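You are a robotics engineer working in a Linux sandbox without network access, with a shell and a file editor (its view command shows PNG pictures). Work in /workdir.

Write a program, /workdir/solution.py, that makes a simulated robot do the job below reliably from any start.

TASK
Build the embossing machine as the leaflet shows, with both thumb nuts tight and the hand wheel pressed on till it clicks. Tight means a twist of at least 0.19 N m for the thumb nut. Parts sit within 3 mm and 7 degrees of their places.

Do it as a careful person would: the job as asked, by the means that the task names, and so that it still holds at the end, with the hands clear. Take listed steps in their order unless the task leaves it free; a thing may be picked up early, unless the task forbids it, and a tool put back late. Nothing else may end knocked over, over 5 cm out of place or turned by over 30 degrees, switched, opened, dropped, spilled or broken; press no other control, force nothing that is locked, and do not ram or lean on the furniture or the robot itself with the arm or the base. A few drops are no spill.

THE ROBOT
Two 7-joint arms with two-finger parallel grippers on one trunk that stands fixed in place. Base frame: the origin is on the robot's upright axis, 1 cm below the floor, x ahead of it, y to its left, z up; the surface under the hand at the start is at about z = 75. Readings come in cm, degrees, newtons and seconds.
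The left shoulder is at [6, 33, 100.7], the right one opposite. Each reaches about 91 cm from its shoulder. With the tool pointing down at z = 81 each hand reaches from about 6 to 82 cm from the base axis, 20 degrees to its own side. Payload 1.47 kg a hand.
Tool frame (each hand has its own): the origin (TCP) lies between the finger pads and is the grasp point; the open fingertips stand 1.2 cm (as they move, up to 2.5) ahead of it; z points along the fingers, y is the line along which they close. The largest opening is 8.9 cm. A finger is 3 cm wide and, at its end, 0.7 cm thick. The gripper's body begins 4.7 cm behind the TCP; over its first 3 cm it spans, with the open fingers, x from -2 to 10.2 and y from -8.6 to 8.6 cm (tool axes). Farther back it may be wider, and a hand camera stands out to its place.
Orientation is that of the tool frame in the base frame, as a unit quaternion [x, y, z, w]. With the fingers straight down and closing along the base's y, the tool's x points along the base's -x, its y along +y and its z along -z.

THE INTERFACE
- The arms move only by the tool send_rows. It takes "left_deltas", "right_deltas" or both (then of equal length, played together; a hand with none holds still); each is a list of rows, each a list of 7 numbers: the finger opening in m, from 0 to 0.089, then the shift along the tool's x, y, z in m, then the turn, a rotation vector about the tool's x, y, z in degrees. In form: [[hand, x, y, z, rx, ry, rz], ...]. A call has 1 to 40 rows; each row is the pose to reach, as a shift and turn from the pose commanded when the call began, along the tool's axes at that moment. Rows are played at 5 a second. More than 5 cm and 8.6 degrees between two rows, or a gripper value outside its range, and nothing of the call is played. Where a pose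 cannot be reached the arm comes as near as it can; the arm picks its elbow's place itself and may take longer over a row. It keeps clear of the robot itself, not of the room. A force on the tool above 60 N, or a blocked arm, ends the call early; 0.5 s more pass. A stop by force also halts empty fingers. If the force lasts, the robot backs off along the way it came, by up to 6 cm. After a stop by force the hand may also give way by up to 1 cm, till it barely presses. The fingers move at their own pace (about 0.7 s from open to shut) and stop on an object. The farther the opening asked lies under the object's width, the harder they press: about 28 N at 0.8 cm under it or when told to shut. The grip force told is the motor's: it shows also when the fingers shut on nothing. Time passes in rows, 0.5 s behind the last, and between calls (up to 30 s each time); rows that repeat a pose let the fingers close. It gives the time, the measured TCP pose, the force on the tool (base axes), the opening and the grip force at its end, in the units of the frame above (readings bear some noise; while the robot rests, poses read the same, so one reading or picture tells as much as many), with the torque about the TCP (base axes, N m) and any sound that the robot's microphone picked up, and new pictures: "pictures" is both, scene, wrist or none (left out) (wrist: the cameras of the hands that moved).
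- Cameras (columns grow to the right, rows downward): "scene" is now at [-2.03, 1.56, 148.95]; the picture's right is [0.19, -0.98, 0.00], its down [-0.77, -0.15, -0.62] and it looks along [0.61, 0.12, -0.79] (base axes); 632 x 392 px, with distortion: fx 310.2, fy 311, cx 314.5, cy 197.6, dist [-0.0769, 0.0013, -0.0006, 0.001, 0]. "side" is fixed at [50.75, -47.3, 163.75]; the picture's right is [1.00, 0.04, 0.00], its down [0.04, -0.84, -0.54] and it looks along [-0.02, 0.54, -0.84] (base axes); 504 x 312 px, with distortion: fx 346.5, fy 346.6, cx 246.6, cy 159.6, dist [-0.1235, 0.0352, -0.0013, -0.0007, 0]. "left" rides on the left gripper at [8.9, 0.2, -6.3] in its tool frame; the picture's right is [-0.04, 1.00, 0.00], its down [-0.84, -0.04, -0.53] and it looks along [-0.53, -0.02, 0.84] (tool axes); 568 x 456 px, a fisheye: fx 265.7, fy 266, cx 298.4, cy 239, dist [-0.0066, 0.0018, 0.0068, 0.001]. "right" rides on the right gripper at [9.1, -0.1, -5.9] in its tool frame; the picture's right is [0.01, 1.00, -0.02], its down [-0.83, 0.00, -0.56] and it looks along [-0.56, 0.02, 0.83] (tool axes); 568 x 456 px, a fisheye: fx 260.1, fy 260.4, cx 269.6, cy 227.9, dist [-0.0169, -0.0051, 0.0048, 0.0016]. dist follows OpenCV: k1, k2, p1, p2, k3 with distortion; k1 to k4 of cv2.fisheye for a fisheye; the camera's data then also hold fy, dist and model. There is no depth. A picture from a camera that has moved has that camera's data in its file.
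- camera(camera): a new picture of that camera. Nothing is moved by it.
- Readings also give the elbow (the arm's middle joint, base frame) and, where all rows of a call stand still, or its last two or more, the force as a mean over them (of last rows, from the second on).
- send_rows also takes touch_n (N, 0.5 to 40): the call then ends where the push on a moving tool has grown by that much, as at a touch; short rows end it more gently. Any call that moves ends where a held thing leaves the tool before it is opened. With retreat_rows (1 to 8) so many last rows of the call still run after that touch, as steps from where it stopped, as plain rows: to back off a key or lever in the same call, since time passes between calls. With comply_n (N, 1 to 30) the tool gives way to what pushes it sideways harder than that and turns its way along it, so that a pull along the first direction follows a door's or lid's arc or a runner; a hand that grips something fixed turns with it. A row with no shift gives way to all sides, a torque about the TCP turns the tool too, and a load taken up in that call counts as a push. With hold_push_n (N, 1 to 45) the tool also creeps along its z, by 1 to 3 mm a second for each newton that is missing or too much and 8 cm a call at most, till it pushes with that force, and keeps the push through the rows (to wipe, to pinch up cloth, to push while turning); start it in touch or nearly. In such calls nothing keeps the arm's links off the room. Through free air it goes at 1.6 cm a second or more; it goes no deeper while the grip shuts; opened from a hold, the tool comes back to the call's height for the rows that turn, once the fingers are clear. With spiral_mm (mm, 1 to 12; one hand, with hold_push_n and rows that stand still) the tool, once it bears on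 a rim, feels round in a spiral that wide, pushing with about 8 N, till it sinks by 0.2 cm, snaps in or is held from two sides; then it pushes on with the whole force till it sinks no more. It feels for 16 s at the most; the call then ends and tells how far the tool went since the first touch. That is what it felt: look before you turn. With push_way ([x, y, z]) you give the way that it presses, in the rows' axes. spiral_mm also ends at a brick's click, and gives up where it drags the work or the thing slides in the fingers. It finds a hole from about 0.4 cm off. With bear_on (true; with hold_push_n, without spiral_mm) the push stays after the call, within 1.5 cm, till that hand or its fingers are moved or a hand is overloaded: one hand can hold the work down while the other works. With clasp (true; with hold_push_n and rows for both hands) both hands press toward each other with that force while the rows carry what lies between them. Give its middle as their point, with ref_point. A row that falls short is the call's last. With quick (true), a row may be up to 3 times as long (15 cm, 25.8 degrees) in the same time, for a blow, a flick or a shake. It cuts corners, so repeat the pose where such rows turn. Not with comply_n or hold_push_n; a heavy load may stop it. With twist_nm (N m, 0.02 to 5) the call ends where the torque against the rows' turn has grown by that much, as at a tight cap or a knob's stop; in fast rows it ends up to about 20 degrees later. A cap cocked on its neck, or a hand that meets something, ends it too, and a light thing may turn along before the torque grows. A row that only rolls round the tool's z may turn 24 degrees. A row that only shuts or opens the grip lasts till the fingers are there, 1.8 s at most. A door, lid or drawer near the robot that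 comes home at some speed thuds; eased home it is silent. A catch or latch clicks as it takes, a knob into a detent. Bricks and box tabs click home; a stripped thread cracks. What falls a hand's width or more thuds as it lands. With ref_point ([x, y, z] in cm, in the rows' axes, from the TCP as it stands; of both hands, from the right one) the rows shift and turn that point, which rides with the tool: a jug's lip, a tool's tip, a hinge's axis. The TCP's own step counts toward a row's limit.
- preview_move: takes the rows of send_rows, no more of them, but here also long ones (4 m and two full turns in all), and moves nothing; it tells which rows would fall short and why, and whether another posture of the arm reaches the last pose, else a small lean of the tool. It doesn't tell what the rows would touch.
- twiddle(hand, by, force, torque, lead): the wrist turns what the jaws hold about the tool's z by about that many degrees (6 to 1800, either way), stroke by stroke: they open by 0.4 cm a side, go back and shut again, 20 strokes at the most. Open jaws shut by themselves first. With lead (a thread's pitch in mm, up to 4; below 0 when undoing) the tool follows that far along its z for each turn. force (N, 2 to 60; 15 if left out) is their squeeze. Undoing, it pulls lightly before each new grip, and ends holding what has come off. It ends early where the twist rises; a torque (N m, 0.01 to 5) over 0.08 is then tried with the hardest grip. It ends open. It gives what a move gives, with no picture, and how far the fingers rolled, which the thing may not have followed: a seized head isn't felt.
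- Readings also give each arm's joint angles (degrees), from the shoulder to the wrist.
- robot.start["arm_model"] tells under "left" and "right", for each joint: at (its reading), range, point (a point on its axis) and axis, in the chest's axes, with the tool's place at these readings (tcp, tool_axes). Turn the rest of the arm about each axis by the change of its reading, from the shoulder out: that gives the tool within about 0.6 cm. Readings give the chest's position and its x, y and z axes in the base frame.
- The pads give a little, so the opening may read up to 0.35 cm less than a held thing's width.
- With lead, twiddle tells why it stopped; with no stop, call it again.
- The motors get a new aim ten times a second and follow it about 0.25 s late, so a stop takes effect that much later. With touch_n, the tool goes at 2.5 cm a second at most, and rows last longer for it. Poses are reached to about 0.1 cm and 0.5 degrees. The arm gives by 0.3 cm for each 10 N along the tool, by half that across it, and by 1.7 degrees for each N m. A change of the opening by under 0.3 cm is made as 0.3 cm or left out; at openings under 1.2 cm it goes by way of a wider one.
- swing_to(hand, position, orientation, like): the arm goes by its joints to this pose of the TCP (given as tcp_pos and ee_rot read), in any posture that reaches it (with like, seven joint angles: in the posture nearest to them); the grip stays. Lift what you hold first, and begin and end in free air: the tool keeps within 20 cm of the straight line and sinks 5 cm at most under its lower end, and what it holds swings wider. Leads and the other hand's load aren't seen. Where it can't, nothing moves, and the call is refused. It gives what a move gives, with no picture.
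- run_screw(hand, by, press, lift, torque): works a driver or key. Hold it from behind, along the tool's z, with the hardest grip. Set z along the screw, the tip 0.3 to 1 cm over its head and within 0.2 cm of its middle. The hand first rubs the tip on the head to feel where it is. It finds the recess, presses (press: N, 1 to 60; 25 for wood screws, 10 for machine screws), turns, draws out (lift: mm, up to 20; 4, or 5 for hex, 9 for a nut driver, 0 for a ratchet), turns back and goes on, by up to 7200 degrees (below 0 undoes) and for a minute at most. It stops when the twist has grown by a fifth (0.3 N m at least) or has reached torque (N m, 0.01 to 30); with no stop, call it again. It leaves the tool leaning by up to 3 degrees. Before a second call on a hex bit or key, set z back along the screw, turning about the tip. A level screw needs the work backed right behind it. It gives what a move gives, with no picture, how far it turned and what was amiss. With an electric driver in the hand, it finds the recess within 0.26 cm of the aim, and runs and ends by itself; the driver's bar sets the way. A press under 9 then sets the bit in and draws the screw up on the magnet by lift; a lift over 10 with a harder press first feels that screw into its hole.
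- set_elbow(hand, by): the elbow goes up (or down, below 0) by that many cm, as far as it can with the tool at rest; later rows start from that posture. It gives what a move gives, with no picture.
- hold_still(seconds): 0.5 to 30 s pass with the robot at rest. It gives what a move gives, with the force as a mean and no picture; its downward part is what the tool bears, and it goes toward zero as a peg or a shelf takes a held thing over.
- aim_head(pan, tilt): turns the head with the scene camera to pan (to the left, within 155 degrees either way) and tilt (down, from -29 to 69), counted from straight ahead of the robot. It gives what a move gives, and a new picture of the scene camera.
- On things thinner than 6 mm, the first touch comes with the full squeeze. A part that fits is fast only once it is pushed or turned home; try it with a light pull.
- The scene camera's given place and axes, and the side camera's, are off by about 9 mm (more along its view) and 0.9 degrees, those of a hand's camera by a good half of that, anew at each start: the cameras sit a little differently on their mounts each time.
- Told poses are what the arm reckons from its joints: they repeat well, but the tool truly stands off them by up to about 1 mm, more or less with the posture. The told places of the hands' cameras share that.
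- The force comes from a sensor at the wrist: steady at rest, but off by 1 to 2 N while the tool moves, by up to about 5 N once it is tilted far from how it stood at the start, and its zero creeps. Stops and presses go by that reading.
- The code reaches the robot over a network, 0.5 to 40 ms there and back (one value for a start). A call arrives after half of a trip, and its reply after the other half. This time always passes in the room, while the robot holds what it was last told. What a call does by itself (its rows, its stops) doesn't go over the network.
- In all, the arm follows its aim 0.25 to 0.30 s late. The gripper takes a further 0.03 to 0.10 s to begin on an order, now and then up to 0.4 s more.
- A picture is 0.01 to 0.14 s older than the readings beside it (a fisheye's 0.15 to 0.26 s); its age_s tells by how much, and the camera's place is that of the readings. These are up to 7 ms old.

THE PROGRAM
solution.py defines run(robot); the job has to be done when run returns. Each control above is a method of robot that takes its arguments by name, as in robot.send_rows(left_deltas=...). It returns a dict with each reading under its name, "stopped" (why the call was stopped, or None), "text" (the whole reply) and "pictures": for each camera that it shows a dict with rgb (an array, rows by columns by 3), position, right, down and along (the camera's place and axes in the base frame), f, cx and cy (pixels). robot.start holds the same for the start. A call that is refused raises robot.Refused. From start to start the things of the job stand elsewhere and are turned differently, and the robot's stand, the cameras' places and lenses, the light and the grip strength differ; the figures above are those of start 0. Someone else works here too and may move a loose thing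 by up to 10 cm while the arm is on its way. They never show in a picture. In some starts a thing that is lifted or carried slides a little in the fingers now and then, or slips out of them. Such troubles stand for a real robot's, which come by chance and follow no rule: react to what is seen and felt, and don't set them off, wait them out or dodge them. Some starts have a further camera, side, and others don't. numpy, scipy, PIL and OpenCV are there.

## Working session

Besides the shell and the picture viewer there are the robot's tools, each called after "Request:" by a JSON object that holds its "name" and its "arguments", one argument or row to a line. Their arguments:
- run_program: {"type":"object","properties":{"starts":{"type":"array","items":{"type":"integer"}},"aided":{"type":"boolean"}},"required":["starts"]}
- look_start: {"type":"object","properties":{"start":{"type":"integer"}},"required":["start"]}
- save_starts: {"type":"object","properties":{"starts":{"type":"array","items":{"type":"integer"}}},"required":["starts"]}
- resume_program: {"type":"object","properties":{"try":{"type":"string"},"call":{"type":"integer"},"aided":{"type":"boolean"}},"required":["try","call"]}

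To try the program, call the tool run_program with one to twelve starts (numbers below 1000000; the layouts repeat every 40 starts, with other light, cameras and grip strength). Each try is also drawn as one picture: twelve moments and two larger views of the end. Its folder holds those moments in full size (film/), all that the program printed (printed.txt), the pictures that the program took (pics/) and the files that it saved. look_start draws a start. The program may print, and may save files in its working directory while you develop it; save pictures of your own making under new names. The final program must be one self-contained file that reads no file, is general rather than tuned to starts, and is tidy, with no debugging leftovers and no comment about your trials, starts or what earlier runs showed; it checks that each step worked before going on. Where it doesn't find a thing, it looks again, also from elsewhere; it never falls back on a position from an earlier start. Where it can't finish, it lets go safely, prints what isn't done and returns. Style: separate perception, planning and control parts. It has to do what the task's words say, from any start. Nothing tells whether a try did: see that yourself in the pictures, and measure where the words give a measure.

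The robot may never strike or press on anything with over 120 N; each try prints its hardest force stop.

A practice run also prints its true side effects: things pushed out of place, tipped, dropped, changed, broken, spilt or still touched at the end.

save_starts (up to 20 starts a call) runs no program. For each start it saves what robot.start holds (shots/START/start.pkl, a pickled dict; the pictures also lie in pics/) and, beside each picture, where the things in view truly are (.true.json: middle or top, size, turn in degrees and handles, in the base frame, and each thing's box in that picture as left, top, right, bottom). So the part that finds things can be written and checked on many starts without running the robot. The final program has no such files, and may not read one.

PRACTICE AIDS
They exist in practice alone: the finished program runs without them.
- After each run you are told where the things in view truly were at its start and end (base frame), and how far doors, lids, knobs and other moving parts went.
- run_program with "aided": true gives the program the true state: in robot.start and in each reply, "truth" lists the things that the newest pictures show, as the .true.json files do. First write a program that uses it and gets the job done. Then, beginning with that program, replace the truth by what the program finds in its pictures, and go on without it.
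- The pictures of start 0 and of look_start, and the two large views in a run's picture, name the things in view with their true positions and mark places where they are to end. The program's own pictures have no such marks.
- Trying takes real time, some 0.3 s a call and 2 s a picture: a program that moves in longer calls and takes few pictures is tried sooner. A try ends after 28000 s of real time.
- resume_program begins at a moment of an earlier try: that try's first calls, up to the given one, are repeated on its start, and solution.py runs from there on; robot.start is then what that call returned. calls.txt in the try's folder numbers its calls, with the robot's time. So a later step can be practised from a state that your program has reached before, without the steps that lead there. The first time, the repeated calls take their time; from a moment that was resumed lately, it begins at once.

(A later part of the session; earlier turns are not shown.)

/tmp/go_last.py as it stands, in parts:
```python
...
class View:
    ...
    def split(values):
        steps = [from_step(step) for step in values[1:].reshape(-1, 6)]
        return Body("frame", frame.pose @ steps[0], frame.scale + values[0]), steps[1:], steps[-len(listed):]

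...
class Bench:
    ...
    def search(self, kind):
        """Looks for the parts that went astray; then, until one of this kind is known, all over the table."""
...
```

```bash
cd /workdir && cat src/a_geometry.py src/b_shapes.py; cat dev/log.py dev/build.sh dev/sum.sh dev/lg.sh dev/ed.py
```

```text
"""Builds the embossing machine from its kit, in the order of the leaflet.

Lengths are in cm, angles in degrees, poses are 4 x 4 matrices in the base frame.
The machine's own axes: x along the rollers from the gears to the hand wheel, y along the feed, z up.
"""
import copy
import itertools
from collections import namedtuple
from functools import lru_cache

import cv2
import numpy as np
from scipy import ndimage
from scipy.spatial import ConvexHull, KDTree
from scipy.spatial.transform import Rotation

# =====================================================================================================
# Geometry: poses, solids and the shapes of the kit
# =====================================================================================================

inv = np.linalg.inv
norm = np.linalg.norm


def shift(x=0.0, y=0.0, z=0.0):
    pose = np.eye(4)
    pose[:3, 3] = x, y, z
    return pose


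def turn(axis, degrees):
    i, j = {"x": (1, 2), "y": (2, 0), "z": (0, 1)}[axis]
    c, s = np.cos(np.radians(degrees)), np.sin(np.radians(degrees))
    pose = np.eye(4)
    pose[i, i], pose[i, j], pose[j, i], pose[j, j] = c, -s, s, c
    return pose


def from_step(step):
    """The pose of a shift and a rotation vector."""
    pose = shift(*step[:3])
    pose[:3, :3] = cv2.Rodrigues(np.radians(np.asarray(step[3:6], float)))[0]
    return pose


def to_step(pose):
    return np.r_[pose[:3, 3], Rotation.from_matrix(pose[:3, :3]).as_rotvec(degrees=True)]


def gap(a, b):
    """Distance and angle between two poses."""
    step = to_step(inv(a) @ b)
    return norm(step[:3]), norm(step[3:])


def between(a, b, share):
    return a @ from_step(share * to_step(inv(a) @ b))


def carry(pose, points):
    return np.asarray(points, float) @ pose[:3, :3].T + pose[:3, 3]


def heading(pose):
    return np.degrees(np.arctan2(pose[1, 0], pose[0, 0]))


def tilt(pose):
    """The angle of the pose's z from the vertical, up or down."""
    return np.degrees(np.arccos(min(abs(pose[2, 2]), 1.0)))


def wrap(degrees, period=360.0):
    return (degrees + period / 2) % period - period / 2


def unit(vectors):
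    return vectors / (norm(vectors, axis=-1, keepdims=True) + 1e-12)


def box(xs, ys, zs):
    return np.array(list(itertools.product(xs, ys, zs)), float)


def lathe(axis, profile, centre=(0.0, 0.0), sides=24):
    """Corners of a convex solid of revolution; the profile lists (place along the axis, radius)."""
    angles = 2 * np.pi * np.arange(sides) / sides
    rings = np.array([(h, centre[0] + r * np.cos(a), centre[1] + r * np.sin(a)) for h, r in profile for a in angles])
    return rings if axis == "x" else rings[:, [1, 2, 0]]


class Shape:
    """A union of convex solids, with points along its edges for matching against pictures."""

    def __init__(self, solids, spacing, holes=()):
        self.solids, self.holes = solids, holes
        self.corners = np.vstack(solids)
        self.low, self.high = self.corners.min(0), self.corners.max(0)
        self.middle, self.radius = (self.low + self.high) / 2, norm(self.high - self.low) / 2
        hulls = [ConvexHull(corners) for corners in solids]
        faces = [np.unique(hull.equations.round(6), axis=0) for hull in hulls]
        self.faces = np.vstack(faces).astype(np.float32)
        self.first_face = np.cumsum([0] + [len(f) for f in faces[:-1]])
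        edges = np.vstack([self._edge_points(hull, spacing) for hull in hulls])
        edges = np.vstack([edges[self._is_crease(edges)]] + [self._rim_points(*hole) for hole in holes])
        self.points, self.tangents, self.side_a, self.side_b = edges.transpose(1, 0, 2)
        self.sharp = (self.side_a * self.side_b).sum(1) < np.cos(np.radians(40))
        self.watched = np.ones(len(self.points), bool)
        surface = np.vstack([self.corners, self.points])
        self.probes = surface[np.unique(np.floor(surface / 0.45), axis=0, return_index=True)[1]]

    @staticmethod
    def _edge_points(hull, spacing):
        rows = []
        for face, (corners, neighbours) in enumerate(zip(hull.simplices, hull.neighbors)):
            for k, other in enumerate(neighbours):
                side_a, side_b = hull.equations[face, :3], hull.equations[other, :3]
                if other > face and side_a @ side_b < 0.9999:
                    a, b = hull.points[np.delete(corners, k)]
                    count = max(1, round(norm(b - a) / spacing))
                    rows += [(a + (b - a) * (i + 0.5) / count, unit(b - a), side_a, side_b) for i in range(count)]
        return np.array(rows)

    def _is_crease(self, edges):
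        """False for edges that are buried, or that are only the seam of two solids in a flat face."""
        points, tangents, side = edges[:, 0], edges[:, 1], edges[:, 2]
        across = np.cross(tangents, side)
        filled = sum(self.distance(points + 0.02 * (np.cos(a) * side + np.sin(a) * across)) < 1e-4
                     for a in np.radians([-95, -85, 0, 85, 95, 180]))
        return (filled < 3) | (filled == 4) | (filled == 5)

    @staticmethod
    def _rim_points(centre, radius):
        up = np.array([0.0, 0.0, 1.0])
        spokes = [np.array([np.cos(a), np.sin(a), 0.0]) for a in np.arange(16) * np.pi / 8]
        return np.array([(centre + radius * spoke, np.cross(up, spoke), up, up - spoke) for spoke in spokes]) \
            / np.array([1, 1, 1, np.sqrt(2)])[:, None]

    def distance(self, points):
        """How far points lie outside the shape at least; below zero inside."""
        heights = points.astype(np.float32) @ self.faces[:, :3].T + self.faces[:, 3]
        return np.maximum.reduceat(heights, self.first_face, axis=1).min(1)

    def blocks(self, points, eye):
        """Whether the shape lies between each point and the eye."""
        near = points.astype(np.float32) @ self.faces[:, :3].T + self.faces[:, 3]
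        far = self.faces[:, :3] @ eye.astype(np.float32) + self.faces[:, 3]
        with np.errstate(divide="ignore", invalid="ignore"):
            crossing = near / (near - far)
        enter = np.maximum.reduceat(np.where(near > 0, np.where(far > 0, 2, crossing), 0), self.first_face, axis=1)
        leave = np.minimum.reduceat(np.where((near <= 0) & (far > 0), crossing, 1), self.first_face, axis=1)
        return (enter < leave).any(1)

    def edges_seen(self, eye):
        """Indices of the edge points that show from the eye."""
        toward = eye - self.points
        front_a, front_b = (toward * self.side_a).sum(1) > 0, (toward * self.side_b).sum(1) > 0
        index = np.flatnonzero(self.watched & np.where(self.sharp, front_a | front_b, front_a ^ front_b))
        lifted = self.points[index] + 0.03 * unit(toward[index]) + 0.003 * (self.side_a + self.side_b)[index]
        return index[~self.blocks(lifted, eye)]


class Body:
    """A shape at a place in the room."""

    def __init__(self, kind, pose, scale=1.0, shape=None):
        self.kind, self.pose, self.scale = kind, pose, scale
        self.shape = shape or kit_shape(kind)

    def at(self, pose):
        return Body(self.kind, pose, self.scale, self.shape)

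    @property
    def placement(self):
        return self.pose @ np.diag([self.scale] * 3 + [1.0])

    @property
    def middle(self):
        return carry(self.placement, self.shape.middle)

    @property
    def radius(self):
        return self.scale * self.shape.radius

    @property
    def probes(self):
        return carry(self.placement, self.shape.probes)

    def distance(self, points):
        return self.scale * self.shape.distance(carry(inv(self.placement), points))

    def blocks(self, points, eye):
        back = inv(self.placement)
        return self.shape.blocks(carry(back, points), carry(back, eye))


def set_on(body, spot, axes):
    """The pose with these axes in which the body stands over the spot and touches its level."""
    turned = body.at(axes)
    return shift(*spot - np.r_[turned.middle[:2], carry(turned.placement, body.shape.corners)[:, 2].min()]) @ axes


# The kit's measures at scale 1. The scale itself is measured in the pictures.
DECK, UPRIGHT_IN, UPRIGHT_OUT, SLOT_FOOT, UPRIGHT_TOP, STUD_TOP = 1.62, 5.0, 5.8, 3.95, 10.0, 11.8
STUD, HANDLE = np.array([5.4, 1.7]), np.array([2.73, 0.62])
POCKET_Y = 5.4
NUT_FLAT = 45
BOARD = 0.6
JOURNAL, BLOCK_HEIGHT, BRIDGE_PLATE, NUT_HEIGHT, NUT_WIDTH = 1.0, 1.95, 0.55, 1.5, 2.5
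LONG_SHAFT_END, SHORT_SHAFT_END, HUB_END = 8.2, 6.75, -2.25
BLOCK_SEAT, FLANGE_FACE, GEAR_FACE = 5.125, -0.175, 6.62
ROLLER_BOARD_KINDS = ("long roller", "short roller", "bridge")
COLOURS = {"frame": "purple", "wheel": "purple", "block": "brass", "nut": "dark", "roller board": "dark",
           "fittings board": "dark", "bridge": "white", "platform": "white"}
# Eight points that look dark, then eight that look lighter.
DARK_MARKS = {"nut": lathe("z", ((NUT_HEIGHT, 0.1), (NUT_HEIGHT, 0.75)), sides=8),
              **dict.fromkeys(("long roller", "short roller"), lathe("x", ((-6.27, 1.1), (6.3, 0.25)), sides=8))}
# The ways in which a part can lie on level ground, the upright one first.
RESTS = {"block": [np.eye(4), turn("y", -90), turn("y", 90), turn("y", 25.6) @ turn("x", 90)],
         "nut": [np.eye(4), turn("x", 90)],
         "platform": [np.eye(4), turn("x", 90), turn("y", 90), turn("x", 180)],
         "bridge": [np.eye(4), turn("x", 139)],
         "wheel": [np.eye(4), turn("y", -39), turn("y", -90)],
         **dict.fromkeys(("long roller", "short roller"), [np.eye(4)])}


def frame_solids():
    solids = [box((-7.15, 7.15), (-8.66, 8.66), (0.0, DECK))]
    prong = ((0.55, SLOT_FOOT), (2.6, SLOT_FOOT), (2.6, UPRIGHT_TOP), (0.75, UPRIGHT_TOP), (0.55, UPRIGHT_TOP - 0.42))
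    for a in (-1, 1):
        upright, rim = (a * UPRIGHT_IN, a * UPRIGHT_OUT), (DECK, DECK + 0.55)
        solids.append(box(upright, (-2.6, 2.6), (DECK, SLOT_FOOT)))
        solids.append(lathe("z", ((UPRIGHT_TOP, 0.3), (STUD_TOP - 0.2, 0.3), (STUD_TOP, 0.12)), a * STUD, 12))
        for b in (-1, 1):
            solids.append(np.array([(x, b * y, z) for x in upright for y, z in prong]))
            solids.append(box((b * 4.08, b * 4.38), a * POCKET_Y + np.array([-2.58, 2.58]), rim))
            solids.append(box((-4.38, 4.38), a * POCKET_Y + b * np.array([2.58, 2.88]), rim))
    return solids


def roller_solids(shaft_end):
    pieces = ((-4.39, 4.39, 1.3, 32), (-6.75, shaft_end, 0.5, 16), (-GEAR_FACE, -5.92, 1.5, 20), (6.04, 6.62, 0.7, 20))
    return [lathe("x", ((a, radius), (b, radius)), sides=sides) for a, b, radius, sides in pieces]


def wheel_solids():
    return [lathe("x", ((HUB_END, 1.0), (-0.5, 1.0))),
            lathe("x", ((-0.5, 2.4), (-0.3, 2.6), (0.5, 2.6), (0.7, 2.4)), sides=36),
            lathe("x", ((0.7, 0.47), (2.23, 0.47)), (0.0, -1.82), 12)]


def roller_board_solids():
    cradles = [box((x - 0.4, x + 0.4), (y + side * 1.2, y + side * 1.8), (BOARD, 2.2))
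               for x in (-3.4, 3.4) for y in (-7.55, -0.9) for side in (-1, 1)]
    rails = [box((x - 0.4, x + 0.4), (4.1, 9.1), (BOARD, 1.4)) for x in (-3.0, 3.0)]
    return [box((-9.0, 9.0), (-11.0, 11.0), (0.05, BOARD))] + cradles + rails


def fittings_board_solids():
    pegs = [lathe("z", ((BOARD, 0.24), (1.4, 0.24)), (x, -4.0), 12) for x in (2.5, 7.5)]
    return [box((-10.5, 10.5), (-11.0, 11.0), (0.05, BOARD)), box((-8.6, -7.85), (-4.5, -2.5), (BOARD, 5.2))] + pegs


@lru_cache(None)
def kit_shape(kind):
    if kind == "bridge":
        solids = [box((-6.6, 6.6), (-2.7, 2.7), (0, BRIDGE_PLATE)), box(*zip(-HANDLE, HANDLE), (BRIDGE_PLATE, 2.38))]
        return Shape(solids, 0.25, [(np.r_[a * STUD, BRIDGE_PLATE], 0.35) for a in (-1, 1)])
    if kind == "nut":
        solid = carry(turn("z", NUT_FLAT / 2), lathe("z", ((0, 1.35), (NUT_HEIGHT, 1.35)), sides=360 // NUT_FLAT))
        return Shape([solid], 0.15, [(np.r_[0, 0, NUT_HEIGHT], 0.33)])
    if kind == "shaft end":
        shape = Shape([lathe("x", ((SHORT_SHAFT_END, 0.5), (LONG_SHAFT_END, 0.5)), sides=16)], 0.1)
        shape.sharp[:] = False
        shape.watched = shape.points[:, 0] > SHORT_SHAFT_END + 0.3
        return shape
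    solids, spacing = {
        "frame": (frame_solids(), 0.3),
        "long roller": (roller_solids(LONG_SHAFT_END), 0.25),
        "short roller": (roller_solids(SHORT_SHAFT_END), 0.25),
        "block": ([box((-0.675, -0.18), (-0.89, 0.89), (0.05, 1.9)), box((-0.18, 0.675), (-0.48, 0.48), (0.05, 1.9))], 0.1),
        "platform": ([box((-3.99, 3.99), (-2.48, 2.48), (3.62, 3.97))]
                     + [box((a * 3.49, a * 3.99), (-2.48, 2.48), (0.05, 3.62)) for a in (-1, 1)], 0.25),
        "wheel": (wheel_solids(), 0.25),
        "roller board": (roller_board_solids(), 0.5),
        "fittings board": (fittings_board_solids(), 0.5),
        "leaflet": ([np.vstack([box((-21, 21), (-9.65, 4.2), (0,)), box((-21, 21), (3.6, 4.2), (26.4,))])], 1.0),
    }[kind]
    return Shape(solids, spacing)


def symmetries(kind, scale):
    """The turns after which a part looks the same."""
    if kind == "block":
        return [np.eye(4), shift(z=BLOCK_HEIGHT * scale) @ turn("x", 180)]
    if kind == "nut":
        return [over @ turn("z", yaw) for over in (np.eye(4), shift(z=NUT_HEIGHT * scale) @ turn("x", 180))
                for yaw in range(0, 360, NUT_FLAT)]
    if kind.endswith("roller"):
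        return [turn("x", roll) for roll in range(-30, 31, 15)]
    return [np.eye(4)] if kind == "wheel" else [np.eye(4), turn("z", 180)]


def laid_flat(part, level):
    """The part as it comes to lie on that level, on the face that is nearest to being down."""
    poses = [part.pose @ inv(same) for same in symmetries(part.kind, part.scale)]
    pose, up = max(((pose, pose[:3, :3] @ rest[2, :3]) for rest in RESTS[part.kind] for pose in poses), key=lambda way: round(way[1][2], 6))
    righting = unit(np.cross(up, (0, 0, 1))) * np.degrees(np.arccos(min(up[2], 1.0)))
    return part.at(set_on(part, np.r_[part.middle[:2], level], from_step(np.r_[0, 0, 0, righting]) @ pose))


def finger_tip(opening):
    """How far the fingertips stand ahead of the TCP; they swing on links 5.5 cm long."""
    return np.sqrt(5.5 ** 2 - (opening / 2 - 0.9) ** 2) - 3.0


@lru_cache(None)
def pads_shape(opening):
    """The outline of the fingers' ends."""
    tip, solids = finger_tip(opening), []
    for side in (-1, 1):
        inner, outer, rib = side * (opening / 2 + np.array([0.02, 0.7, 1.35]))
        solids.append(np.vstack([box((-1.45, 1.45), (inner,), (tip - 3.9, tip - 0.07)),
                                 box((-1.62, 1.62), (outer,), (tip - 3.9, tip - 0.18))]))
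        solids.append(box((-0.87, 0.87), ((inner + outer) / 2, rib), (tip - 3.9, tip - 1.15)))
    shape = Shape(solids, 0.12)
    shape.sharp[:] = False
    shape.watched = shape.points[:, 2] > tip - 3.2
    return shape


@lru_cache(None)
def hand_shape(opening, with_camera=True):
    """Fingers, links, housing, wrist, camera and bracket, in the tool's axes."""
    tip = finger_tip(opening)
    solids = [np.vstack([box((-2.2, 2.2), (-5.0, 5.0), (-4.7,)), box((-3.7, 3.7), (-4.4, 4.4), (-15.0,))]),
              lathe("z", ((-15.0, 4.5), (-30.0, 5.5)), sides=8)]
    if with_camera:
        solids.append(box((7.5, 11.0), (-1.7, 1.7), (-9.2, -4.5)))
        solids.append(np.vstack([box((8.6,), (-0.8, 0.8), (-9.2, -6.0)), box((2.0,), (-0.8, 0.8), (-12.9, -6.0))]))
    for side in (-1, 1):
        def outward(*offsets):
            return side * (opening / 2 + np.array(offsets))
        solids.append(box((-1.52, 1.52), outward(0.0, 0.75), (tip - 4.0, tip)))
        solids.append(box((-0.9, 0.9), outward(0.3, 1.38), (tip - 4.0, tip - 1.05)))
        solids.append(np.vstack([box((-1.55, 1.55), outward(0.45, 1.5), (tip - 3.8,)),
                                 box((-1.55, 1.55), (side * 1.4, side * 2.6), (-7.3,))]))
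        solids.append(np.vstack([box((-0.8, 0.8), outward(0.6, 1.4), (tip - 3.8,)),
                                 box((-0.8, 0.8), outward(1.0, 4.6), (tip - 6.4, tip - 7.6))]))
    return Shape(solids, 0.5)


import pickle as _pk, time as _time
np.set_printoptions(precision=2, suppress=True, linewidth=200)
_VIEWS = []
_init = View.__init__
def _logged(self, picture, tool=None, opening=None, mount_error=None):
    _init(self, picture, tool, opening, mount_error)
    p = dict(picture); p['rgb'] = cv2.imencode('.png', np.asarray(picture['rgb'], np.uint8))[1]
    self.number = len(_VIEWS); _VIEWS.append(0)
    with open('views.pkl', 'ab') as f: _pk.dump(dict(picture=p, tool=tool, opening=opening, err=mount_error, tag=_TAG[0], truth=_TRUTH[0], state=_state()), f)
View.__init__ = _logged
_TAG = ['']; _TRUTH = [None]; _N = [0]
_call = Link.call
def _lc(self, control, **a):
    _N[0] += 1
    try: r = _call(self, control, **a)
    except Trouble as e:
        with open('log.txt', 'a') as f: f.write(f'#{_N[0]} {e}\n')
        raise
    if 'truth' in r and r.get('pictures'): _TRUTH[0] = r['truth']
    side = a.get('hand') or a.get('camera') or ('left' if 'left_deltas' in a else 'right')
    if control == 'camera': _TAG[0] = side
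    with open('log.txt', 'a') as f:
        o = {k: (round(v, 2) if isinstance(v, float) else v) for k, v in a.items() if not k.endswith('deltas') and k not in ('position', 'orientation', 'like', 'hand')}
        f.write(f"#{_N[0]} t={r.get('time')} {control} {side} n={len(a.get(side + '_deltas', []))} {o} ")
        if side + '_tcp_pos' in r and control != 'camera':
            f.write(f"p={r[side + '_tcp_pos']} F={r.get(side + '_mean force', r[side + '_contact_force'])} M={r[side + '_ft_torque']} w={r[side + '_grip_width']}/{r[side + '_grip_force']} q={[round(q) for q in r[side + '_joint angles']]}")
        if control == 'camera': f.write(f'view {len(_VIEWS)}')
        extra = [l for l in r['text'].split('\n') if not l.startswith(('left_', 'right_', 'chest', 'head pan', 'time', 'left joints', 'right joints', 'pictures'))]
        f.write(f" {extra if extra else ''}\n")
    return r
Link.call = _lc
def note(*a):
    with open('log.txt', 'a') as f: print('>>', *a, file=f)

_B = [None]; _binit = Bench.__init__
def _bi(self, robot): _binit(self, robot); _B[0] = self
Bench.__init__ = _bi
def _state():
    B = _B[0]; b = lambda x: x and (x.kind, x.pose, x.scale)
    if not B or not B.world: return None
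    w = B.world
    return dict(frame=b(w.frame), leaflet=b(w.leaflet), boards=[b(x) for x in w.boards], loose=[b(x) for x in w.loose], built={k: b(x) for k, x in w.built.items()}, edge=w.edge, table=w.table,
                arms={s: dict(mount_error=a.mount_error, grip=a.grip, load=b(a.load), load_width=getattr(a, 'load_width', 0)) for s, a in B.arms.items()}, parked=[a.side for a in B.parked], model=B.link.robot.start['arm_model'])
def checkpoint(builder, name, *extra):
    note('=====', name, 'call', _N[0], 'cpu', round(_time.process_time()))
    with open(f'state_{_N[0]}.pkl', 'wb') as f: _pk.dump(dict(_state(), extra=extra, name=name), f)
_NM = {'platform': 'feed platform', 'bridge': 'top bridge', 'wheel': 'hand wheel', 'nut': 'thumb nut', 'block': 'bearing block', 'frame': 'embosser frame'}
def off_truth(b):
    T = [t for t in _TRUTH[0] or [] if t['name'] == _NM.get(b.kind, b.kind)]
    if not T: return ''
    t = min(T, key=lambda t: norm(b.middle - t['centre']))
    return f"true-est {(np.array(t['centre']) - b.middle) @ _B[0].world.frame.pose[:3, :3]} yaw {wrap(t['yaw'] - heading(b.pose), 90):.1f} tilt {t['tilt']}"
#!/bin/bash
cd /workdir; cat src/[a-j]_*.py dev/log.py "$@" > solution.py; python -m pyflakes solution.py 2>/dev/null; python -c "import solution"
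#!/bin/bash
# dev/sum.sh NNN : troubles of a batch
for d in /workdir/runs/$1_*; do echo "$(basename $d): $(grep -c '^#' $d/log.txt) calls, nudges $(grep -E '>> (lower|slide on)' $d/log.txt | grep -vc '(0, 0)'), $(sed 's/; the commanded.*//; s/(the readings.*//' $d/printed.txt | uniq -c | sed 's/^ *1 //; s/^ *//' | cut -c1-${2:-170} | tr '\n' '|')"; done
#!/bin/bash
# dev/lg.sh run from to [regex] [width]
awk -v a=$2 -v b=$3 '/^#/{n=substr($1,2)+0} n>=a && n<=b' /workdir/runs/$1/log.txt | grep -E "${4:-.}" | sed -E 's/  */ /g; s/ t=[0-9.None]*//; s/send_rows //; s/n=0 \{.camera[^}]*\} //; s/\[.taken.\]//; s/ M=\[[^]]*\]//; s/: the force on the tool changed by as much as was asked.*/ touch/; s/; the commanded.*//; s/ \{\}//; s/true-est/e/' | cut -c1-${5:-200}
def ed(p,*pairs):
    p='/workdir/src/'+p; s=open(p).read()
    for a,b in zip(pairs[::2],pairs[1::2]):
        if isinstance(a,tuple):
            i=s.index(a[0]); j=s.index(a[1],i) if a[1] else len(s); s=s[:i]+b+s[j:]
        else:
            assert s.count(a)==1,(s.count(a),a); s=s.replace(a,b)
    open(p,'w').write(s)
```

```bash
cd /workdir && grep -n "TROUBLE" -B7 runs/026_start23/log.txt | sed -E 's/  */ /g; s/send_rows //; s/\[.taken.\]//; s/; the commanded.*//' | cut -c1-260 | head -40
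```

```text
96->> ===== lower bearing block at the gear end call 73 cpu 51
97-#74 t=249.0 left n=35 {} p=[31.99, 41.95, 112.0] F=[-0.6, -0.12, 0.21] M=[0.02, -0.06, 0.0] w=3.59/0.0 q=[0, -39, -12, 125, -8, 94, 127] 
98-#75 t=253.6 right n=20 {} p=[51.92, -32.7, 84.62] F=[0.44, -0.14, -0.19] M=[0.03, 0.02, 0.01] w=8.89/0.1 q=[4, 8, -4, 129, 1, 44, 32] 
99-#76 t=None camera right n=0 {'camera': 'right'} view 22 
100-#77 t=257.9 right n=18 {} p=[55.85, -34.34, 83.09] F=[0.33, -0.18, -0.07] M=[0.01, 0.02, 0.01] w=8.89/0.0 q=[11, 16, -12, 121, 5, 43, 117] 
101-#78 t=None camera right n=0 {'camera': 'right'} view 23 
102->> sight block 0.21 0.24 [ 0.58 -0.1 0. 0. 0. 3.39] true-est [0.24 0.29 0.64] yaw -4.6 tilt 0
103:>> TROUBLE the block is not where it was
--
118-#90 t=None camera right n=0 {'camera': 'right'} view 29 
119->> sight block 0.67 0.62 [-0.02 0.03 -0.01 0.55 0.53 0.93] true-est [-0.01 0.02 0.25] yaw -0.4 tilt 0
120-#91 t=288.1 right n=11 {'touch_n': 4.0} p=[57.91, -35.9, 78.95] F=[0.41, -0.07, -0.28] M=[0.0, 0.05, 0.02] w=3.39/0.0 q=[-21, 29, 18, 109, -7, 50, -150] 
121-#92 t=289.7 right n=5 {'touch_n': 4.0} p=[57.93, -35.81, 78.67] F=[0.42, -0.19, -0.35] M=[0.02, 0.08, 0.02] w=3.39/0.1 q=[-21, 30, 18, 109, -8, 50, -149] 
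122-#93 t=290.9 right n=2 {} p=[57.93, -35.81, 78.67] F=[0.42, -0.14, -0.33] M=[0.0, 0.08, 0.02] w=1.95/24.0 q=[-21, 30, 18, 109, -8, 50, -149] 
123-#94 t=292.6 right n=6 {'touch_n': 12.0} p=[57.93, -35.79, 81.13] F=[0.5, -0.1, -0.3] M=[0.0, 0.07, 0.0] w=1.95/24.5 q=[-21, 27, 19, 108, -7, 53, -150] 
124-#95 t=294.9 right n=31 {} p=[58.1, -35.93, 95.63] F=[0.1, -0.4, 0.2] M=[0.05, 0.03, 0.0] w=1.01/0.1 q=[-22, 17, 21, 98, -3, 73, -152] ['heard: thud', 'stopped in row 8 (right hand): the held thing left the tool
125:>> TROUBLE the right arm did not arrive: stopped in row 8 (right hand): the held thing left the tool
--
363->> sight block 0.69 0.74 [-0.12 -0.11 0. 0. -0. -1.29] true-est [-0.04 -0.12 -0.06] yaw 1.4 tilt 180
364-#270 t=771.1 right n=40 {} p=[58.79, 7.37, 87.41] F=[0.7, -0.1, -0.4] M=[0.01, 0.1, 0.04] w=3.39/0.1 q=[30, 43, 10, 72, -5, 64, -49] 
365-#271 t=772.7 right n=5 {} p=[58.09, 6.71, 81.59] F=[0.93, -0.07, -0.66] M=[0.01, 0.16, 0.04] w=3.39/0.1 q=[30, 44, 10, 79, -5, 55, -49] 
366-#272 t=None camera right n=0 {'camera': 'right'} view 77 
367->> sight block 0.55 0.39 [-0.01 0.06 -0. -0. 0. 1.93] true-est [-0.06 -0.06 -0.06] yaw -0.5 tilt 180
368-#273 t=775.4 right n=12 {'touch_n': 4.0} p=[58.03, 6.82, 79.74] F=[0.7, -0.5, 0.3] M=[0.04, 0.11, 0.04] w=3.39/0.1 q=[30, 46, 10, 79, -6, 53, -50] ["stopped in row 9 (right hand): the force on the tool changed by as much as was asked
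369-#274 t=776.8 right n=4 {} p=[57.99, 6.72, 83.23] F=[0.7, -0.1, -0.3] M=[0.01, 0.12, 0.04] w=3.39/0.0 q=[29, 43, 10, 78, -6, 57, -51] 
370:>> TROUBLE the fingers met something on their way to the block
--
375-#278 t=None camera right n=0 {'camera': 'right'} view 79 
376->> sight block 0.59 0.6 [ 0.03 0.01 0. 0. -0. 0.07] true-est [-0.04 -0.05 -0.06] yaw -0.6 tilt 180
377-#279 t=794.3 right n=33 {} p=[58.09, 6.76, 81.68] F=[0.86, 0.16, -0.48] M=[-0.03, 0.12, 0.03] w=3.31/0.0 q=[29, 45, 10, 78, -6, 56, -50] 
378-#280 t=None camera right n=0 {'camera': 'right'} view 80 
379->> sight block 0.61 0.7 [ 0.02 0.03 -0. -0. 0. -0.79] true-est [-0.02 -0.02 -0.06] yaw 0.2 tilt 180
380-#281 t=796.8 right n=11 {'touch_n': 4.0} p=[57.96, 6.85, 79.66] F=[-0.1, -0.2, -0.7] M=[0.02, 0.07, -0.02] w=3.31/0.0 q=[29, 46, 10, 80, -6, 53, -50] ["stopped in row 8 (right hand): the force on the tool changed by as much as was asked
381-#282 t=798.1 right n=4 {} p=[58.0, 6.73, 83.27] F=[0.8, 0.2, -0.1] M=[-0.03, 0.13, 0.03] w=3.31/0.1 q=[29, 43, 11, 79, -6, 57, -50] 
382:>> TROUBLE the fingers met something on their way to the block
--
1062->> stroke 1 85 88 [ 0.04 -0. 0.06] [ 14.5 -57.9] 2.73 [ 2.1 -0.2 -0.8] True
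1063-#833 t=1726.2 right n=2 {} p=[61.14, -9.6, 89.81] F=[1.2, -0.55, -0.74] M=[0.08, 0.17, 0.03] w=3.04/0.1 q=[12, 29, 14, 90, -8, 62, -58] 
1064-#834 t=1727.3 right n=3 {} p=[61.12, -9.58, 91.54] F=[1.2, -0.4, -1.1] M=[0.06, 0.19, 0.02] w=3.04/0.0 q=[11, 28, 15, 89, -8, 64, -58] 
1065-#835 t=None camera right n=0 {'camera': 'right'} view 128 
```

```bash
cd /workdir && dev/lg.sh 026_start3 540 700 '>>' 150 | head -90
```

```text
>> sight platform 0.65 0.79 [0.18 0.18 0. 0. 0. 0.69] e [-0. 0.02 -0.03] yaw -0.5 tilt 0
>> sight platform 0.71 0.91 [-0.02 -0.08 0. 0. 0. -0.18] e [ 0.08 0.04 -0.03] yaw -0.3 tilt 0
>> load 0.73 [-0.02 -0.06 -0.07 0.02 0.01 -0.01] e [-0.04 -0.04 -0.01] yaw 0.1 tilt 0
>> frame 0.64 [-0.2 -0.17 0. 0. 0. -0.67] e [ 0.07 0.11 -0.05] yaw 0.9 tilt 1
>> load 0.72 [ 0.03 -0.01 0.03 0.03 -0.01 0.01] e [ 0.02 -0.04 -0.02] yaw 0.6 tilt 0
>> frame 0.63 [ 0.11 0.09 0. 0. 0. -0.07] e [-0.04 0.03 -0.05] yaw 0.9 tilt 1
>> ===== rear feed platform hover call 556 cpu 105
>> lower (0, 0) [-0.07 -0.05 0.76]
>> lower (0, 0.12) [-0.05 0.15 0.25]
>> frame 0.44 [-0.01 -0.01 0. 0. 0. 0.43] e [-0.02 0.03 -0.06] yaw 0.5 tilt 1
>> sits 0.82 [-0.04 0.14 0.22] [-0.25 0.86 -0.17] e [-0.02 0.13 0.19] yaw -0.5 tilt 1
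>> ===== front feed platform call 564 cpu 106
>> sight platform 0.79 0.82 [-0.13 0.07 0. 0. 0. 0.45] e [-0.04 0.03 -0.03] yaw 0.2 tilt 0
>> sight platform 0.7 0.6 [-0.02 -0.01 0. 0. 0. 0.09] e [-0.04 0.01 -0.03] yaw 0.1 tilt 0
>> tight way 1.12 2.49 1.3
>> load 0.77 [-0.01 0.05 -0.09 -0.72 0.01 0.01] e [-0.04 0.05 0.03] yaw -0.4 tilt 0
>> frame 0.57 [ 0.08 -0.07 -0. 0. 0. 0.75] e [-0.1 0.1 -0.06] yaw -0.3 tilt 1
>> load 0.72 [-0.02 0.02 0.01 -0. 0.01 0.01] e [-0.07 0.1 0.03] yaw -0.4 tilt 1
>> frame 0.55 [-0.05 0.1 -0. 0. 0. 1.42] e [-0.04 0. -0.05] yaw -1.7 tilt 1
>> ===== front feed platform hover call 583 cpu 109
>> lower (0, 0) [-0.03 0.1 0.71]
>> lower (0, 0.12) [-0.01 0.01 0.65]
>> lower (0, -0.12) [-0.15 -0.11 0.48]
>> lower (0.12, 0) [0.08 0.04 0.68]
>> lower (-0.12, 0) [-0.2 -0.06 0.42]
>> lower (0, 0.24) [-0.06 0.3 0.71]
>> lower (0, -0.24) [-0.17 -0.22 0.41]
>> lower (0.12, 0.12) [0.04 0.12 0.68]
>> lower (0.12, -0.12) [ 0.06 -0.13 0.64]
>> lower (-0.12, 0.12) [-0.2 0.15 0.67]
>> lower (-0.12, -0.12) [-0.19 -0.17 0.39]
>> lower (0.12, 0.24) [0.08 0.3 0.65]
>> lower (0.12, -0.24) [ 0.1 -0.25 0.62]
>> lower (-0.12, 0.24) [-0.24 0.29 0.61]
>> lower (-0.12, -0.24) [-0.22 -0.18 0.4 ]
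>> lower (0, 0.36) [-0.02 0.44 0.61]
>> lower (0, -0.36) [-0.04 -0.42 0.51]
>> lower (0.12, 0.36) [0.05 0.36 0.63]
>> lower (0.12, -0.36) [-0.02 -0.36 0.54]
>> lower (-0.12, 0.36) [-0.26 0.49 0.58]
>> lower (-0.12, -0.36) [-0.16 -0.38 0.41]
>> tight way 1.28 1.02 1.3
>> load 0.7 [0.01 0.04 0.08 0.88 0.02 0. ] e [ 0.01 0.13 -0.01] yaw -0.5 tilt 1
>> frame 0.56 [-0.13 0. -0. 0. 0. -0.42] e [ 0.03 0.08 -0.05] yaw -1.3 tilt 1
>> load 0.73 [-0. -0.04 0.05 -0.61 0.03 0.02] e [-0.01 0.07 0.01] yaw -0.5 tilt 1
>> frame 0.55 [-0.01 0.06 -0. 0. 0. 0.61] e [ 0.03 0.02 -0.05] yaw -1.9 tilt 1
>> ===== front feed platform hover call 651 cpu 112
>> lower (0, 0) [0.03 0.07 0.66]
>> lower (0, 0.12) [-0.1 0.15 0.77]
>> lower (0, -0.12) [-0.09 -0.12 0.48]
>> lower (0.12, 0) [ 0.11 -0.06 0.66]
>> lower (-0.12, 0) [-0.11 -0.09 0.5 ]
>> lower (0, 0.24) [-0.08 0.23 0.69]
>> lower (0, -0.24) [-0.06 -0.26 0.53]
>> lower (0.12, 0.12) [0.04 0.17 0.73]
>> lower (0.12, -0.12) [ 0.16 -0.15 0.64]
>> lower (-0.12, 0.12) [-0.19 0.11 0.7 ]
>> lower (-0.12, -0.12) [-0.08 -0.12 0.53]
>> lower (0.12, 0.24) [0.13 0.31 0.68]
>> lower (0.12, -0.24) [ 0.05 -0.24 0.61]
>> lower (-0.12, 0.24) [-0.19 0.23 0.65]
>> lower (-0.12, -0.24) [-0.11 -0.23 0.48]
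>> lower (0, 0.36) [-0.03 0.4 0.71]
```

```bash
cd /workdir && python - <<'E'
import glob,re
for d in sorted(glob.glob('runs/02[2-6]_*')):
    out=[];cur=None
    last=[]
    for l in open(d+'/log.txt'):
        if l.startswith('>> frame') or l.startswith('>> load'): last=(last+[l])[-2:]
        if l.startswith('>> =====') :
            if cur: out.append(cur)
            cur=None
            if 'platform hover' in l:
                e=[re.search(r'true-est \[(.*)\] yaw (\S+)',x) for x in last]
                try:
                    a=[float(v) for v in e[0].group(1).split()]; b=[float(v) for v in e[1].group(1).split()]
                    cur=[f'err({a[0]-b[0]:.2f},{a[1]-b[1]:.2f},{float(e[0].group(2))-float(e[1].group(2)):.1f})']
                except Exception as x: cur=['?']
        elif l.startswith('>> lower') and cur is not None:
            cur.append(l[9:].strip())
    print(d[5:], [(c[0],len(c)-1,re.sub(' +',' ',c[-1])) for c in out])
E
```

```text
022_start18 []
023_start9 []
024_start1 []
024_start10 [('err(-0.02,-0.20,0.1)', 4, '(0, 0.12) [-0.02 0.15 0.32]'), ('err(-0.09,0.22,0.6)', 9, '(0.14, -0.14) [ 0.13 -0.21 0.26]')]
024_start11 [('err(0.06,-0.19,0.6)', 2, '(0.1, 0) [0.02 0.06 0.22]'), ('err(0.10,-0.20,0.8)', 4, '(0, 0.12) [0. 0.18 0.08]')]
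024_start14 [('err(0.06,-0.08,0.9)', 1, '(0, 0) [0.07 0.07 0.07]'), ('err(0.06,-0.33,-0.8)', 4, '(0, 0.12) [0. 0.21 0.08]')]
024_start15 []
024_start26 [('err(-0.01,0.77,-1.0)', 1, '(0, 0) [-0.05 -0.01 -0. ]')]
024_start38 [('err(-0.09,-0.16,-1.2)', 13, '(0, -0.26) [ 0.08 -0.26 0.6 ]'), ('err(0.03,-0.08,0.0)', 1, '(0, 0) [0.02 0.05 0.12]'), ('err(0.02,0.09,-0.3)', 1, '(0, 0) [-0.03 0.02 0.05]')]
024_start39 [('err(0.08,-0.17,1.5)', 7, '(-0.14, 0.14) [-0.05 0.17 0.25]'), ('err(-0.07,0.06,0.8)', 1, '(0, 0) [ 0.03 -0.07 0.15]')]
025_start1 [('err(-0.11,-0.16,0.3)', 1, '(0, 0) [-0.04 0.13 0.21]'), ('err(0.07,0.05,-0.1)', 1, '(0, 0) [-0.01 -0.04 0.13]')]
025_start14 []
025_start15 [('err(-0.02,-0.07,-0.1)', 1, '(0, 0) [0.06 0.04 0.08]'), ('err(-0.04,0.18,-0.5)', 1, '(0, 0) [-0.04 -0.08 0.17]')]
025_start26 [('err(-0.01,-0.06,-0.2)', 1, '(0, 0) [0.01 0.08 0.1 ]'), ('err(0.01,0.12,-0.8)', 1, '(0, 0) [-0.04 -0.05 0.11]')]
026_start12 [('err(-0.02,-0.08,0.9)', 2, '(0, 0.12) [0.04 0.15 0.18]'), ('err(-0.08,0.10,1.8)', 3, '(0, -0.12) [ 0.03 -0.03 0.13]')]
026_start13 [('err(0.02,-0.17,-0.4)', 1, '(0, 0) [-0.05 0.08 0.09]'), ('err(0.10,0.17,0.4)', 3, '(0, -0.12) [ 0.01 -0.14 0.13]')]
026_start14 [('err(-0.15,-0.11,-0.4)', 1, '(0, 0) [-0. 0.1 0.12]'), ('err(-0.07,-0.20,0.0)', 1, '(0, 0) [0.02 0.18 0.1 ]')]
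026_start17 [('err(0.05,-0.20,1.3)', 21, '(-0.12, -0.36) [-0.24 -0.34 0.98]'), ('err(0.05,-0.18,1.4)', 1, '(0, 0) [0.04 0.09 0.17]'), ('err(-0.09,0.11,1.4)', 1, '(0, 0) [-0.03 -0.06 0.19]')]
026_start21 [('err(-0.01,-0.17,0.4)', 2, '(0, 0.12) [-0.05 0.18 0.21]'), ('err(-0.11,0.18,1.2)', 1, '(0, 0) [-0.05 -0.06 0.12]')]
026_start22 []
026_start23 [('err(0.02,-0.11,0.1)', 1, '(0, 0) [0.04 0.01 0.08]'), ('err(0.00,-0.01,0.2)', 1, '(0, 0) [-0.06 0.03 0.15]')]
026_start3 [('err(0.06,-0.07,-0.3)', 2, '(0, 0.12) [-0.05 0.15 0.25]'), ('err(-0.03,0.10,1.3)', 21, '(-0.12, -0.36) [-0.16 -0.38 0.41]'), ('err(-0.04,0.05,1.4)', 21, '(-0.12, -0.36) [-0.12 -0.33 0.48]'), ('err(0.17,-0.11,-0.3)', 1, '(0, 0) [-0.07 0.08 0.22]')]
026_start4 [('err(-0.02,-0.14,0.1)', 1, '(0, 0) [-0.03 0.09 0.09]'), ('err(0.00,0.14,0.7)', 1, '(0, 0) [ 0.02 -0.07 0.11]')]
026_start7 []
```

```bash
cd /workdir && cat dev/viz.py dev/go.sh; cat dev/resume.sh; ls dev
```

```text
import json,glob,pickle,time,sys
from PIL import Image
np.set_printoptions(precision=3,suppress=True,linewidth=170)
def loadpic(f):
    p=json.load(open(f[:-4]+'.json')); p['rgb']=np.array(Image.open(f).convert('RGB')); return p
def tile(ims,cols):
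    h=max(i.shape[0] for i in ims);w=max(i.shape[1] for i in ims)
    W=np.zeros((h*((len(ims)+cols-1)//cols),w*cols,3),np.uint8)
    for k,i in enumerate(ims): W[h*(k//cols):h*(k//cols)+i.shape[0],w*(k%cols):w*(k%cols)+i.shape[1]]=i
    return W
def save(a,f='/workdir/dev/m.png'): Image.fromarray(a).save(f)
def draw(v,bodies,size=450,screens=(),gamma=1.3,focus=None,half=None,dots=True):
    outs=[v.outline(b,screens)[1] for b in bodies]
    if isinstance(focus,str): c=np.array(v.rgb.shape[1::-1])/2; h=c[0]
    elif focus is not None: c=v.pixels(np.asarray(focus,float)); h=half
    else:
        P=outs[0] if len(outs[0]) else np.array([[0,0],[568,456.]]); c=(P.min(0)+P.max(0))/2; h=half or np.ptp(P,axis=0).max()/2+10
    k=size/(2*h); sg=-1 if v.fisheye else 1
    M=np.array([[sg*k,0,size/2-sg*k*c[0]],[0,sg*k,size/2-sg*k*c[1]]])
    im=cv2.warpAffine((255*(v.rgb/255)**(1/gamma)).astype(np.uint8),M,(size,size),flags=cv2.INTER_CUBIC)
    for n,P in enumerate(outs if dots else []):
        for p in P@M[:,:2].T+M[:,2]:
            if k>1.5: cv2.circle(im,(int(p[0]*16),int(p[1]*16)),14,[(0,255,0),(255,0,0),(0,255,255),(255,255,0)][n%4],-1,cv2.LINE_AA,4)
            elif 0<=p[0]<size-1 and 0<=p[1]<size-1: im[int(p[1]+.5),int(p[0]+.5)]=[(0,255,0),(255,0,0),(0,255,255),(255,255,0)][n%4]
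    return im
def truth(s):
    th={}
    for f in glob.glob(f'/workdir/shots/{s}/pics/*.true.json'):
        for t in json.load(open(f))['things']: th[(t['name'],tuple(t['centre']))]=t
    return list(th.values())

def records(run):
    out=[]
    with open(f'/workdir/runs/{run}/views.pkl','rb') as f:
        while True:
            try: out.append(pickle.load(f))
            except EOFError: break
    return out
def mkview(r,err='rec'):
    p=dict(r['picture']); p['rgb']=cv2.imdecode(p['rgb'],1)
    v=View(p,r['tool'],r['opening'],r['err'] if isinstance(err,str) else err); v.tag=r['tag']; return v
def raw(r):
    im=cv2.imdecode(r['picture']['rgb'],1)
    return np.ascontiguousarray(im[::-1,::-1]) if r['tool'] is not None else im
def alltruth(R):
    T={}
    for r in R:
        for t in r['truth'] or []: T[(t['name'],tuple(t['centre']))]=t
    return list(T.values())
def named(T,n): return [t for t in T if t['name']==n]
SETS=[r.split('/')[-1] for r in sorted(glob.glob('/workdir/runs/01[01]_*'))]
def dataset(run):
    R=records(run); T=alltruth(R); have={t['name'] for t in T}; T+=[t for t in truth(int(run.split('start')[1])%40) if t['name'] not in have]
    E,F,s=pickle.load(open('/workdir/dev/cal5.pkl','rb'))[run]
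    V=[mkview(r,None if r['tool'] is None else E[r['tag']=='right']) for r in R]
    return V,T,Body('frame',F,s)
def tbody(t,kind,s=1.): return Body(kind,shift(*t['centre'][:2],t['foot_top_z'][0])@turn('z',t['yaw']),s)
NM={'platform':'feed platform','bridge':'top bridge','wheel':'hand wheel','nut':'thumb nut','block':'bearing block','frame':'embosser frame'}
def pack(w):
    b=lambda x:(x.kind,x.pose,x.scale)
    return dict(frame=b(w.frame),leaflet=b(w.leaflet),boards=[b(x) for x in w.boards],loose=[b(x) for x in w.loose],built={k:b(x) for k,x in w.built.items()},edge=w.edge,table=w.table)
def unpack(d):
    w=World(Body(*d['frame']),Body(*d['leaflet'])); w.boards=[Body(*x) for x in d['boards']]; w.loose=[Body(*x) for x in d['loose']]; w.built={k:Body(*x) for k,x in d['built'].items()}; w.edge=d['edge']; w.table=d['table']; return w
def reaches_of(n):
    s=pickle.load(open(f'/workdir/shots/{n%40}/start.pkl','rb')); chest=shift(*s['chest position']); chest[:3,:3]=np.array(s['chest axes']).T
    return {k:Reach(s['arm_model'][k],chest) for k in ('left','right')}
def topview(w,P,g=None,k=4):
    im=np.full((100*k//2+60,130*k,3),255,np.uint8); px=lambda p:(int((65-p[1])*k),int((98-p[0])*k))
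    for b in w.things()+([w.frame.at(g)] if g is not None else []):
        for s in b.shape.solids:
            c=cv2.convexHull(np.array([px(p) for p in carry(b.placement,s)])); cv2.polylines(im,[c],True,(255,0,0) if g is not None and b.pose is g else (0,0,0),1)
    p,n=w.edge; t=np.array([-n[1],n[0],0]); cv2.line(im,px(p-70*t),px(p+70*t),(0,150,0),1)
    for r in P.reaches.values():
        for h,col in((3,(0,0,255)),(16,(0,200,255))):
            R=max(d for d in np.arange(50,80,.25) if r.slack(shift(r.shoulder[0]+d,r.shoulder[1],w.table+h)@TOOL_DOWN)>.8); cv2.circle(im,px(r.shoulder),int(R*k),col,1)
    return im
note=lambda *a: print(">>",*a) if "-v" in sys.argv else None
#!/bin/bash
# dev/go.sh script [args]: run a dev script on top of src
export OMP_NUM_THREADS=1 OPENBLAS_NUM_THREADS=1; cd /workdir; s=$1; shift; t=/tmp/go_$$.py
cat src/[a-j]_*.py dev/viz.py $s > $t; python $t "$@"; r=$?; cp $t /tmp/go_last.py; rm $t; exit $r
#!/bin/bash
# dev/resume.sh run call script : build a solution.py that restores the state and runs script's go(builder, *extra)
cd /workdir; python - "$1" "$2" > /tmp/restore.py <<'P'
import sys,base64,zlib
d=base64.b64encode(zlib.compress(open(f'runs/{sys.argv[1]}/state_{sys.argv[2]}.pkl','rb').read()))
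print(f'''
def run(robot):
    import base64, zlib
    d = _pk.loads(zlib.decompress(base64.b64decode({d!r}))); _N[0] = {sys.argv[2]} + 1
    robot.start.update(robot.hold_still(seconds=0.5)); robot.start['arm_model'] = d['model']
    bench = Bench(robot); w = bench.world = World(Body(*d['frame']), Body(*d['leaflet']))
    w.boards = [Body(*x) for x in d['boards']]; w.loose = [Body(*x) for x in d['loose']]; w.built = {{k: Body(*x) for k, x in d['built'].items()}}; w.edge = d['edge']; w.table = d['table']
    for s, a in d['arms'].items():
        bench.arms[s].__dict__.update(a); bench.arms[s].load = a['load'] and Body(*a['load'])
    bench.parked = {{bench.arms[s] for s in d['parked']}}
    B = Builder(bench); B.open_seats = [s for s in B.open_seats if s.name not in w.built or s.name == d['name']]
    go(B, *d['extra'])
''')
P
dev/build.sh /tmp/restore.py $3
ba.py
base.py
build.sh
cal2.pkl
cal3.pkl
cal4.pkl
cal5.pkl
cal_006_start20.pkl
dims.py
ed.py
errs.py
ex1.py
ex2.py
fake.py
fit1.py
fit2.py
fit3.py
fit4.py
go.sh
grips.py
i_job_old.py
last.sh
lg.sh
lint.py
log.py
m.png
m2.png
mont.py
moved.py
ov.py
p1.py
p2.py
p3.py
param.py
resume.sh
short.py
show.py
sum.sh
t1.py
t2.py
t3.py
t4.py
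t5.py
t6.py
t7.py
t8.py
t9.py
tab.py
util.py
viz.py
worlds
```

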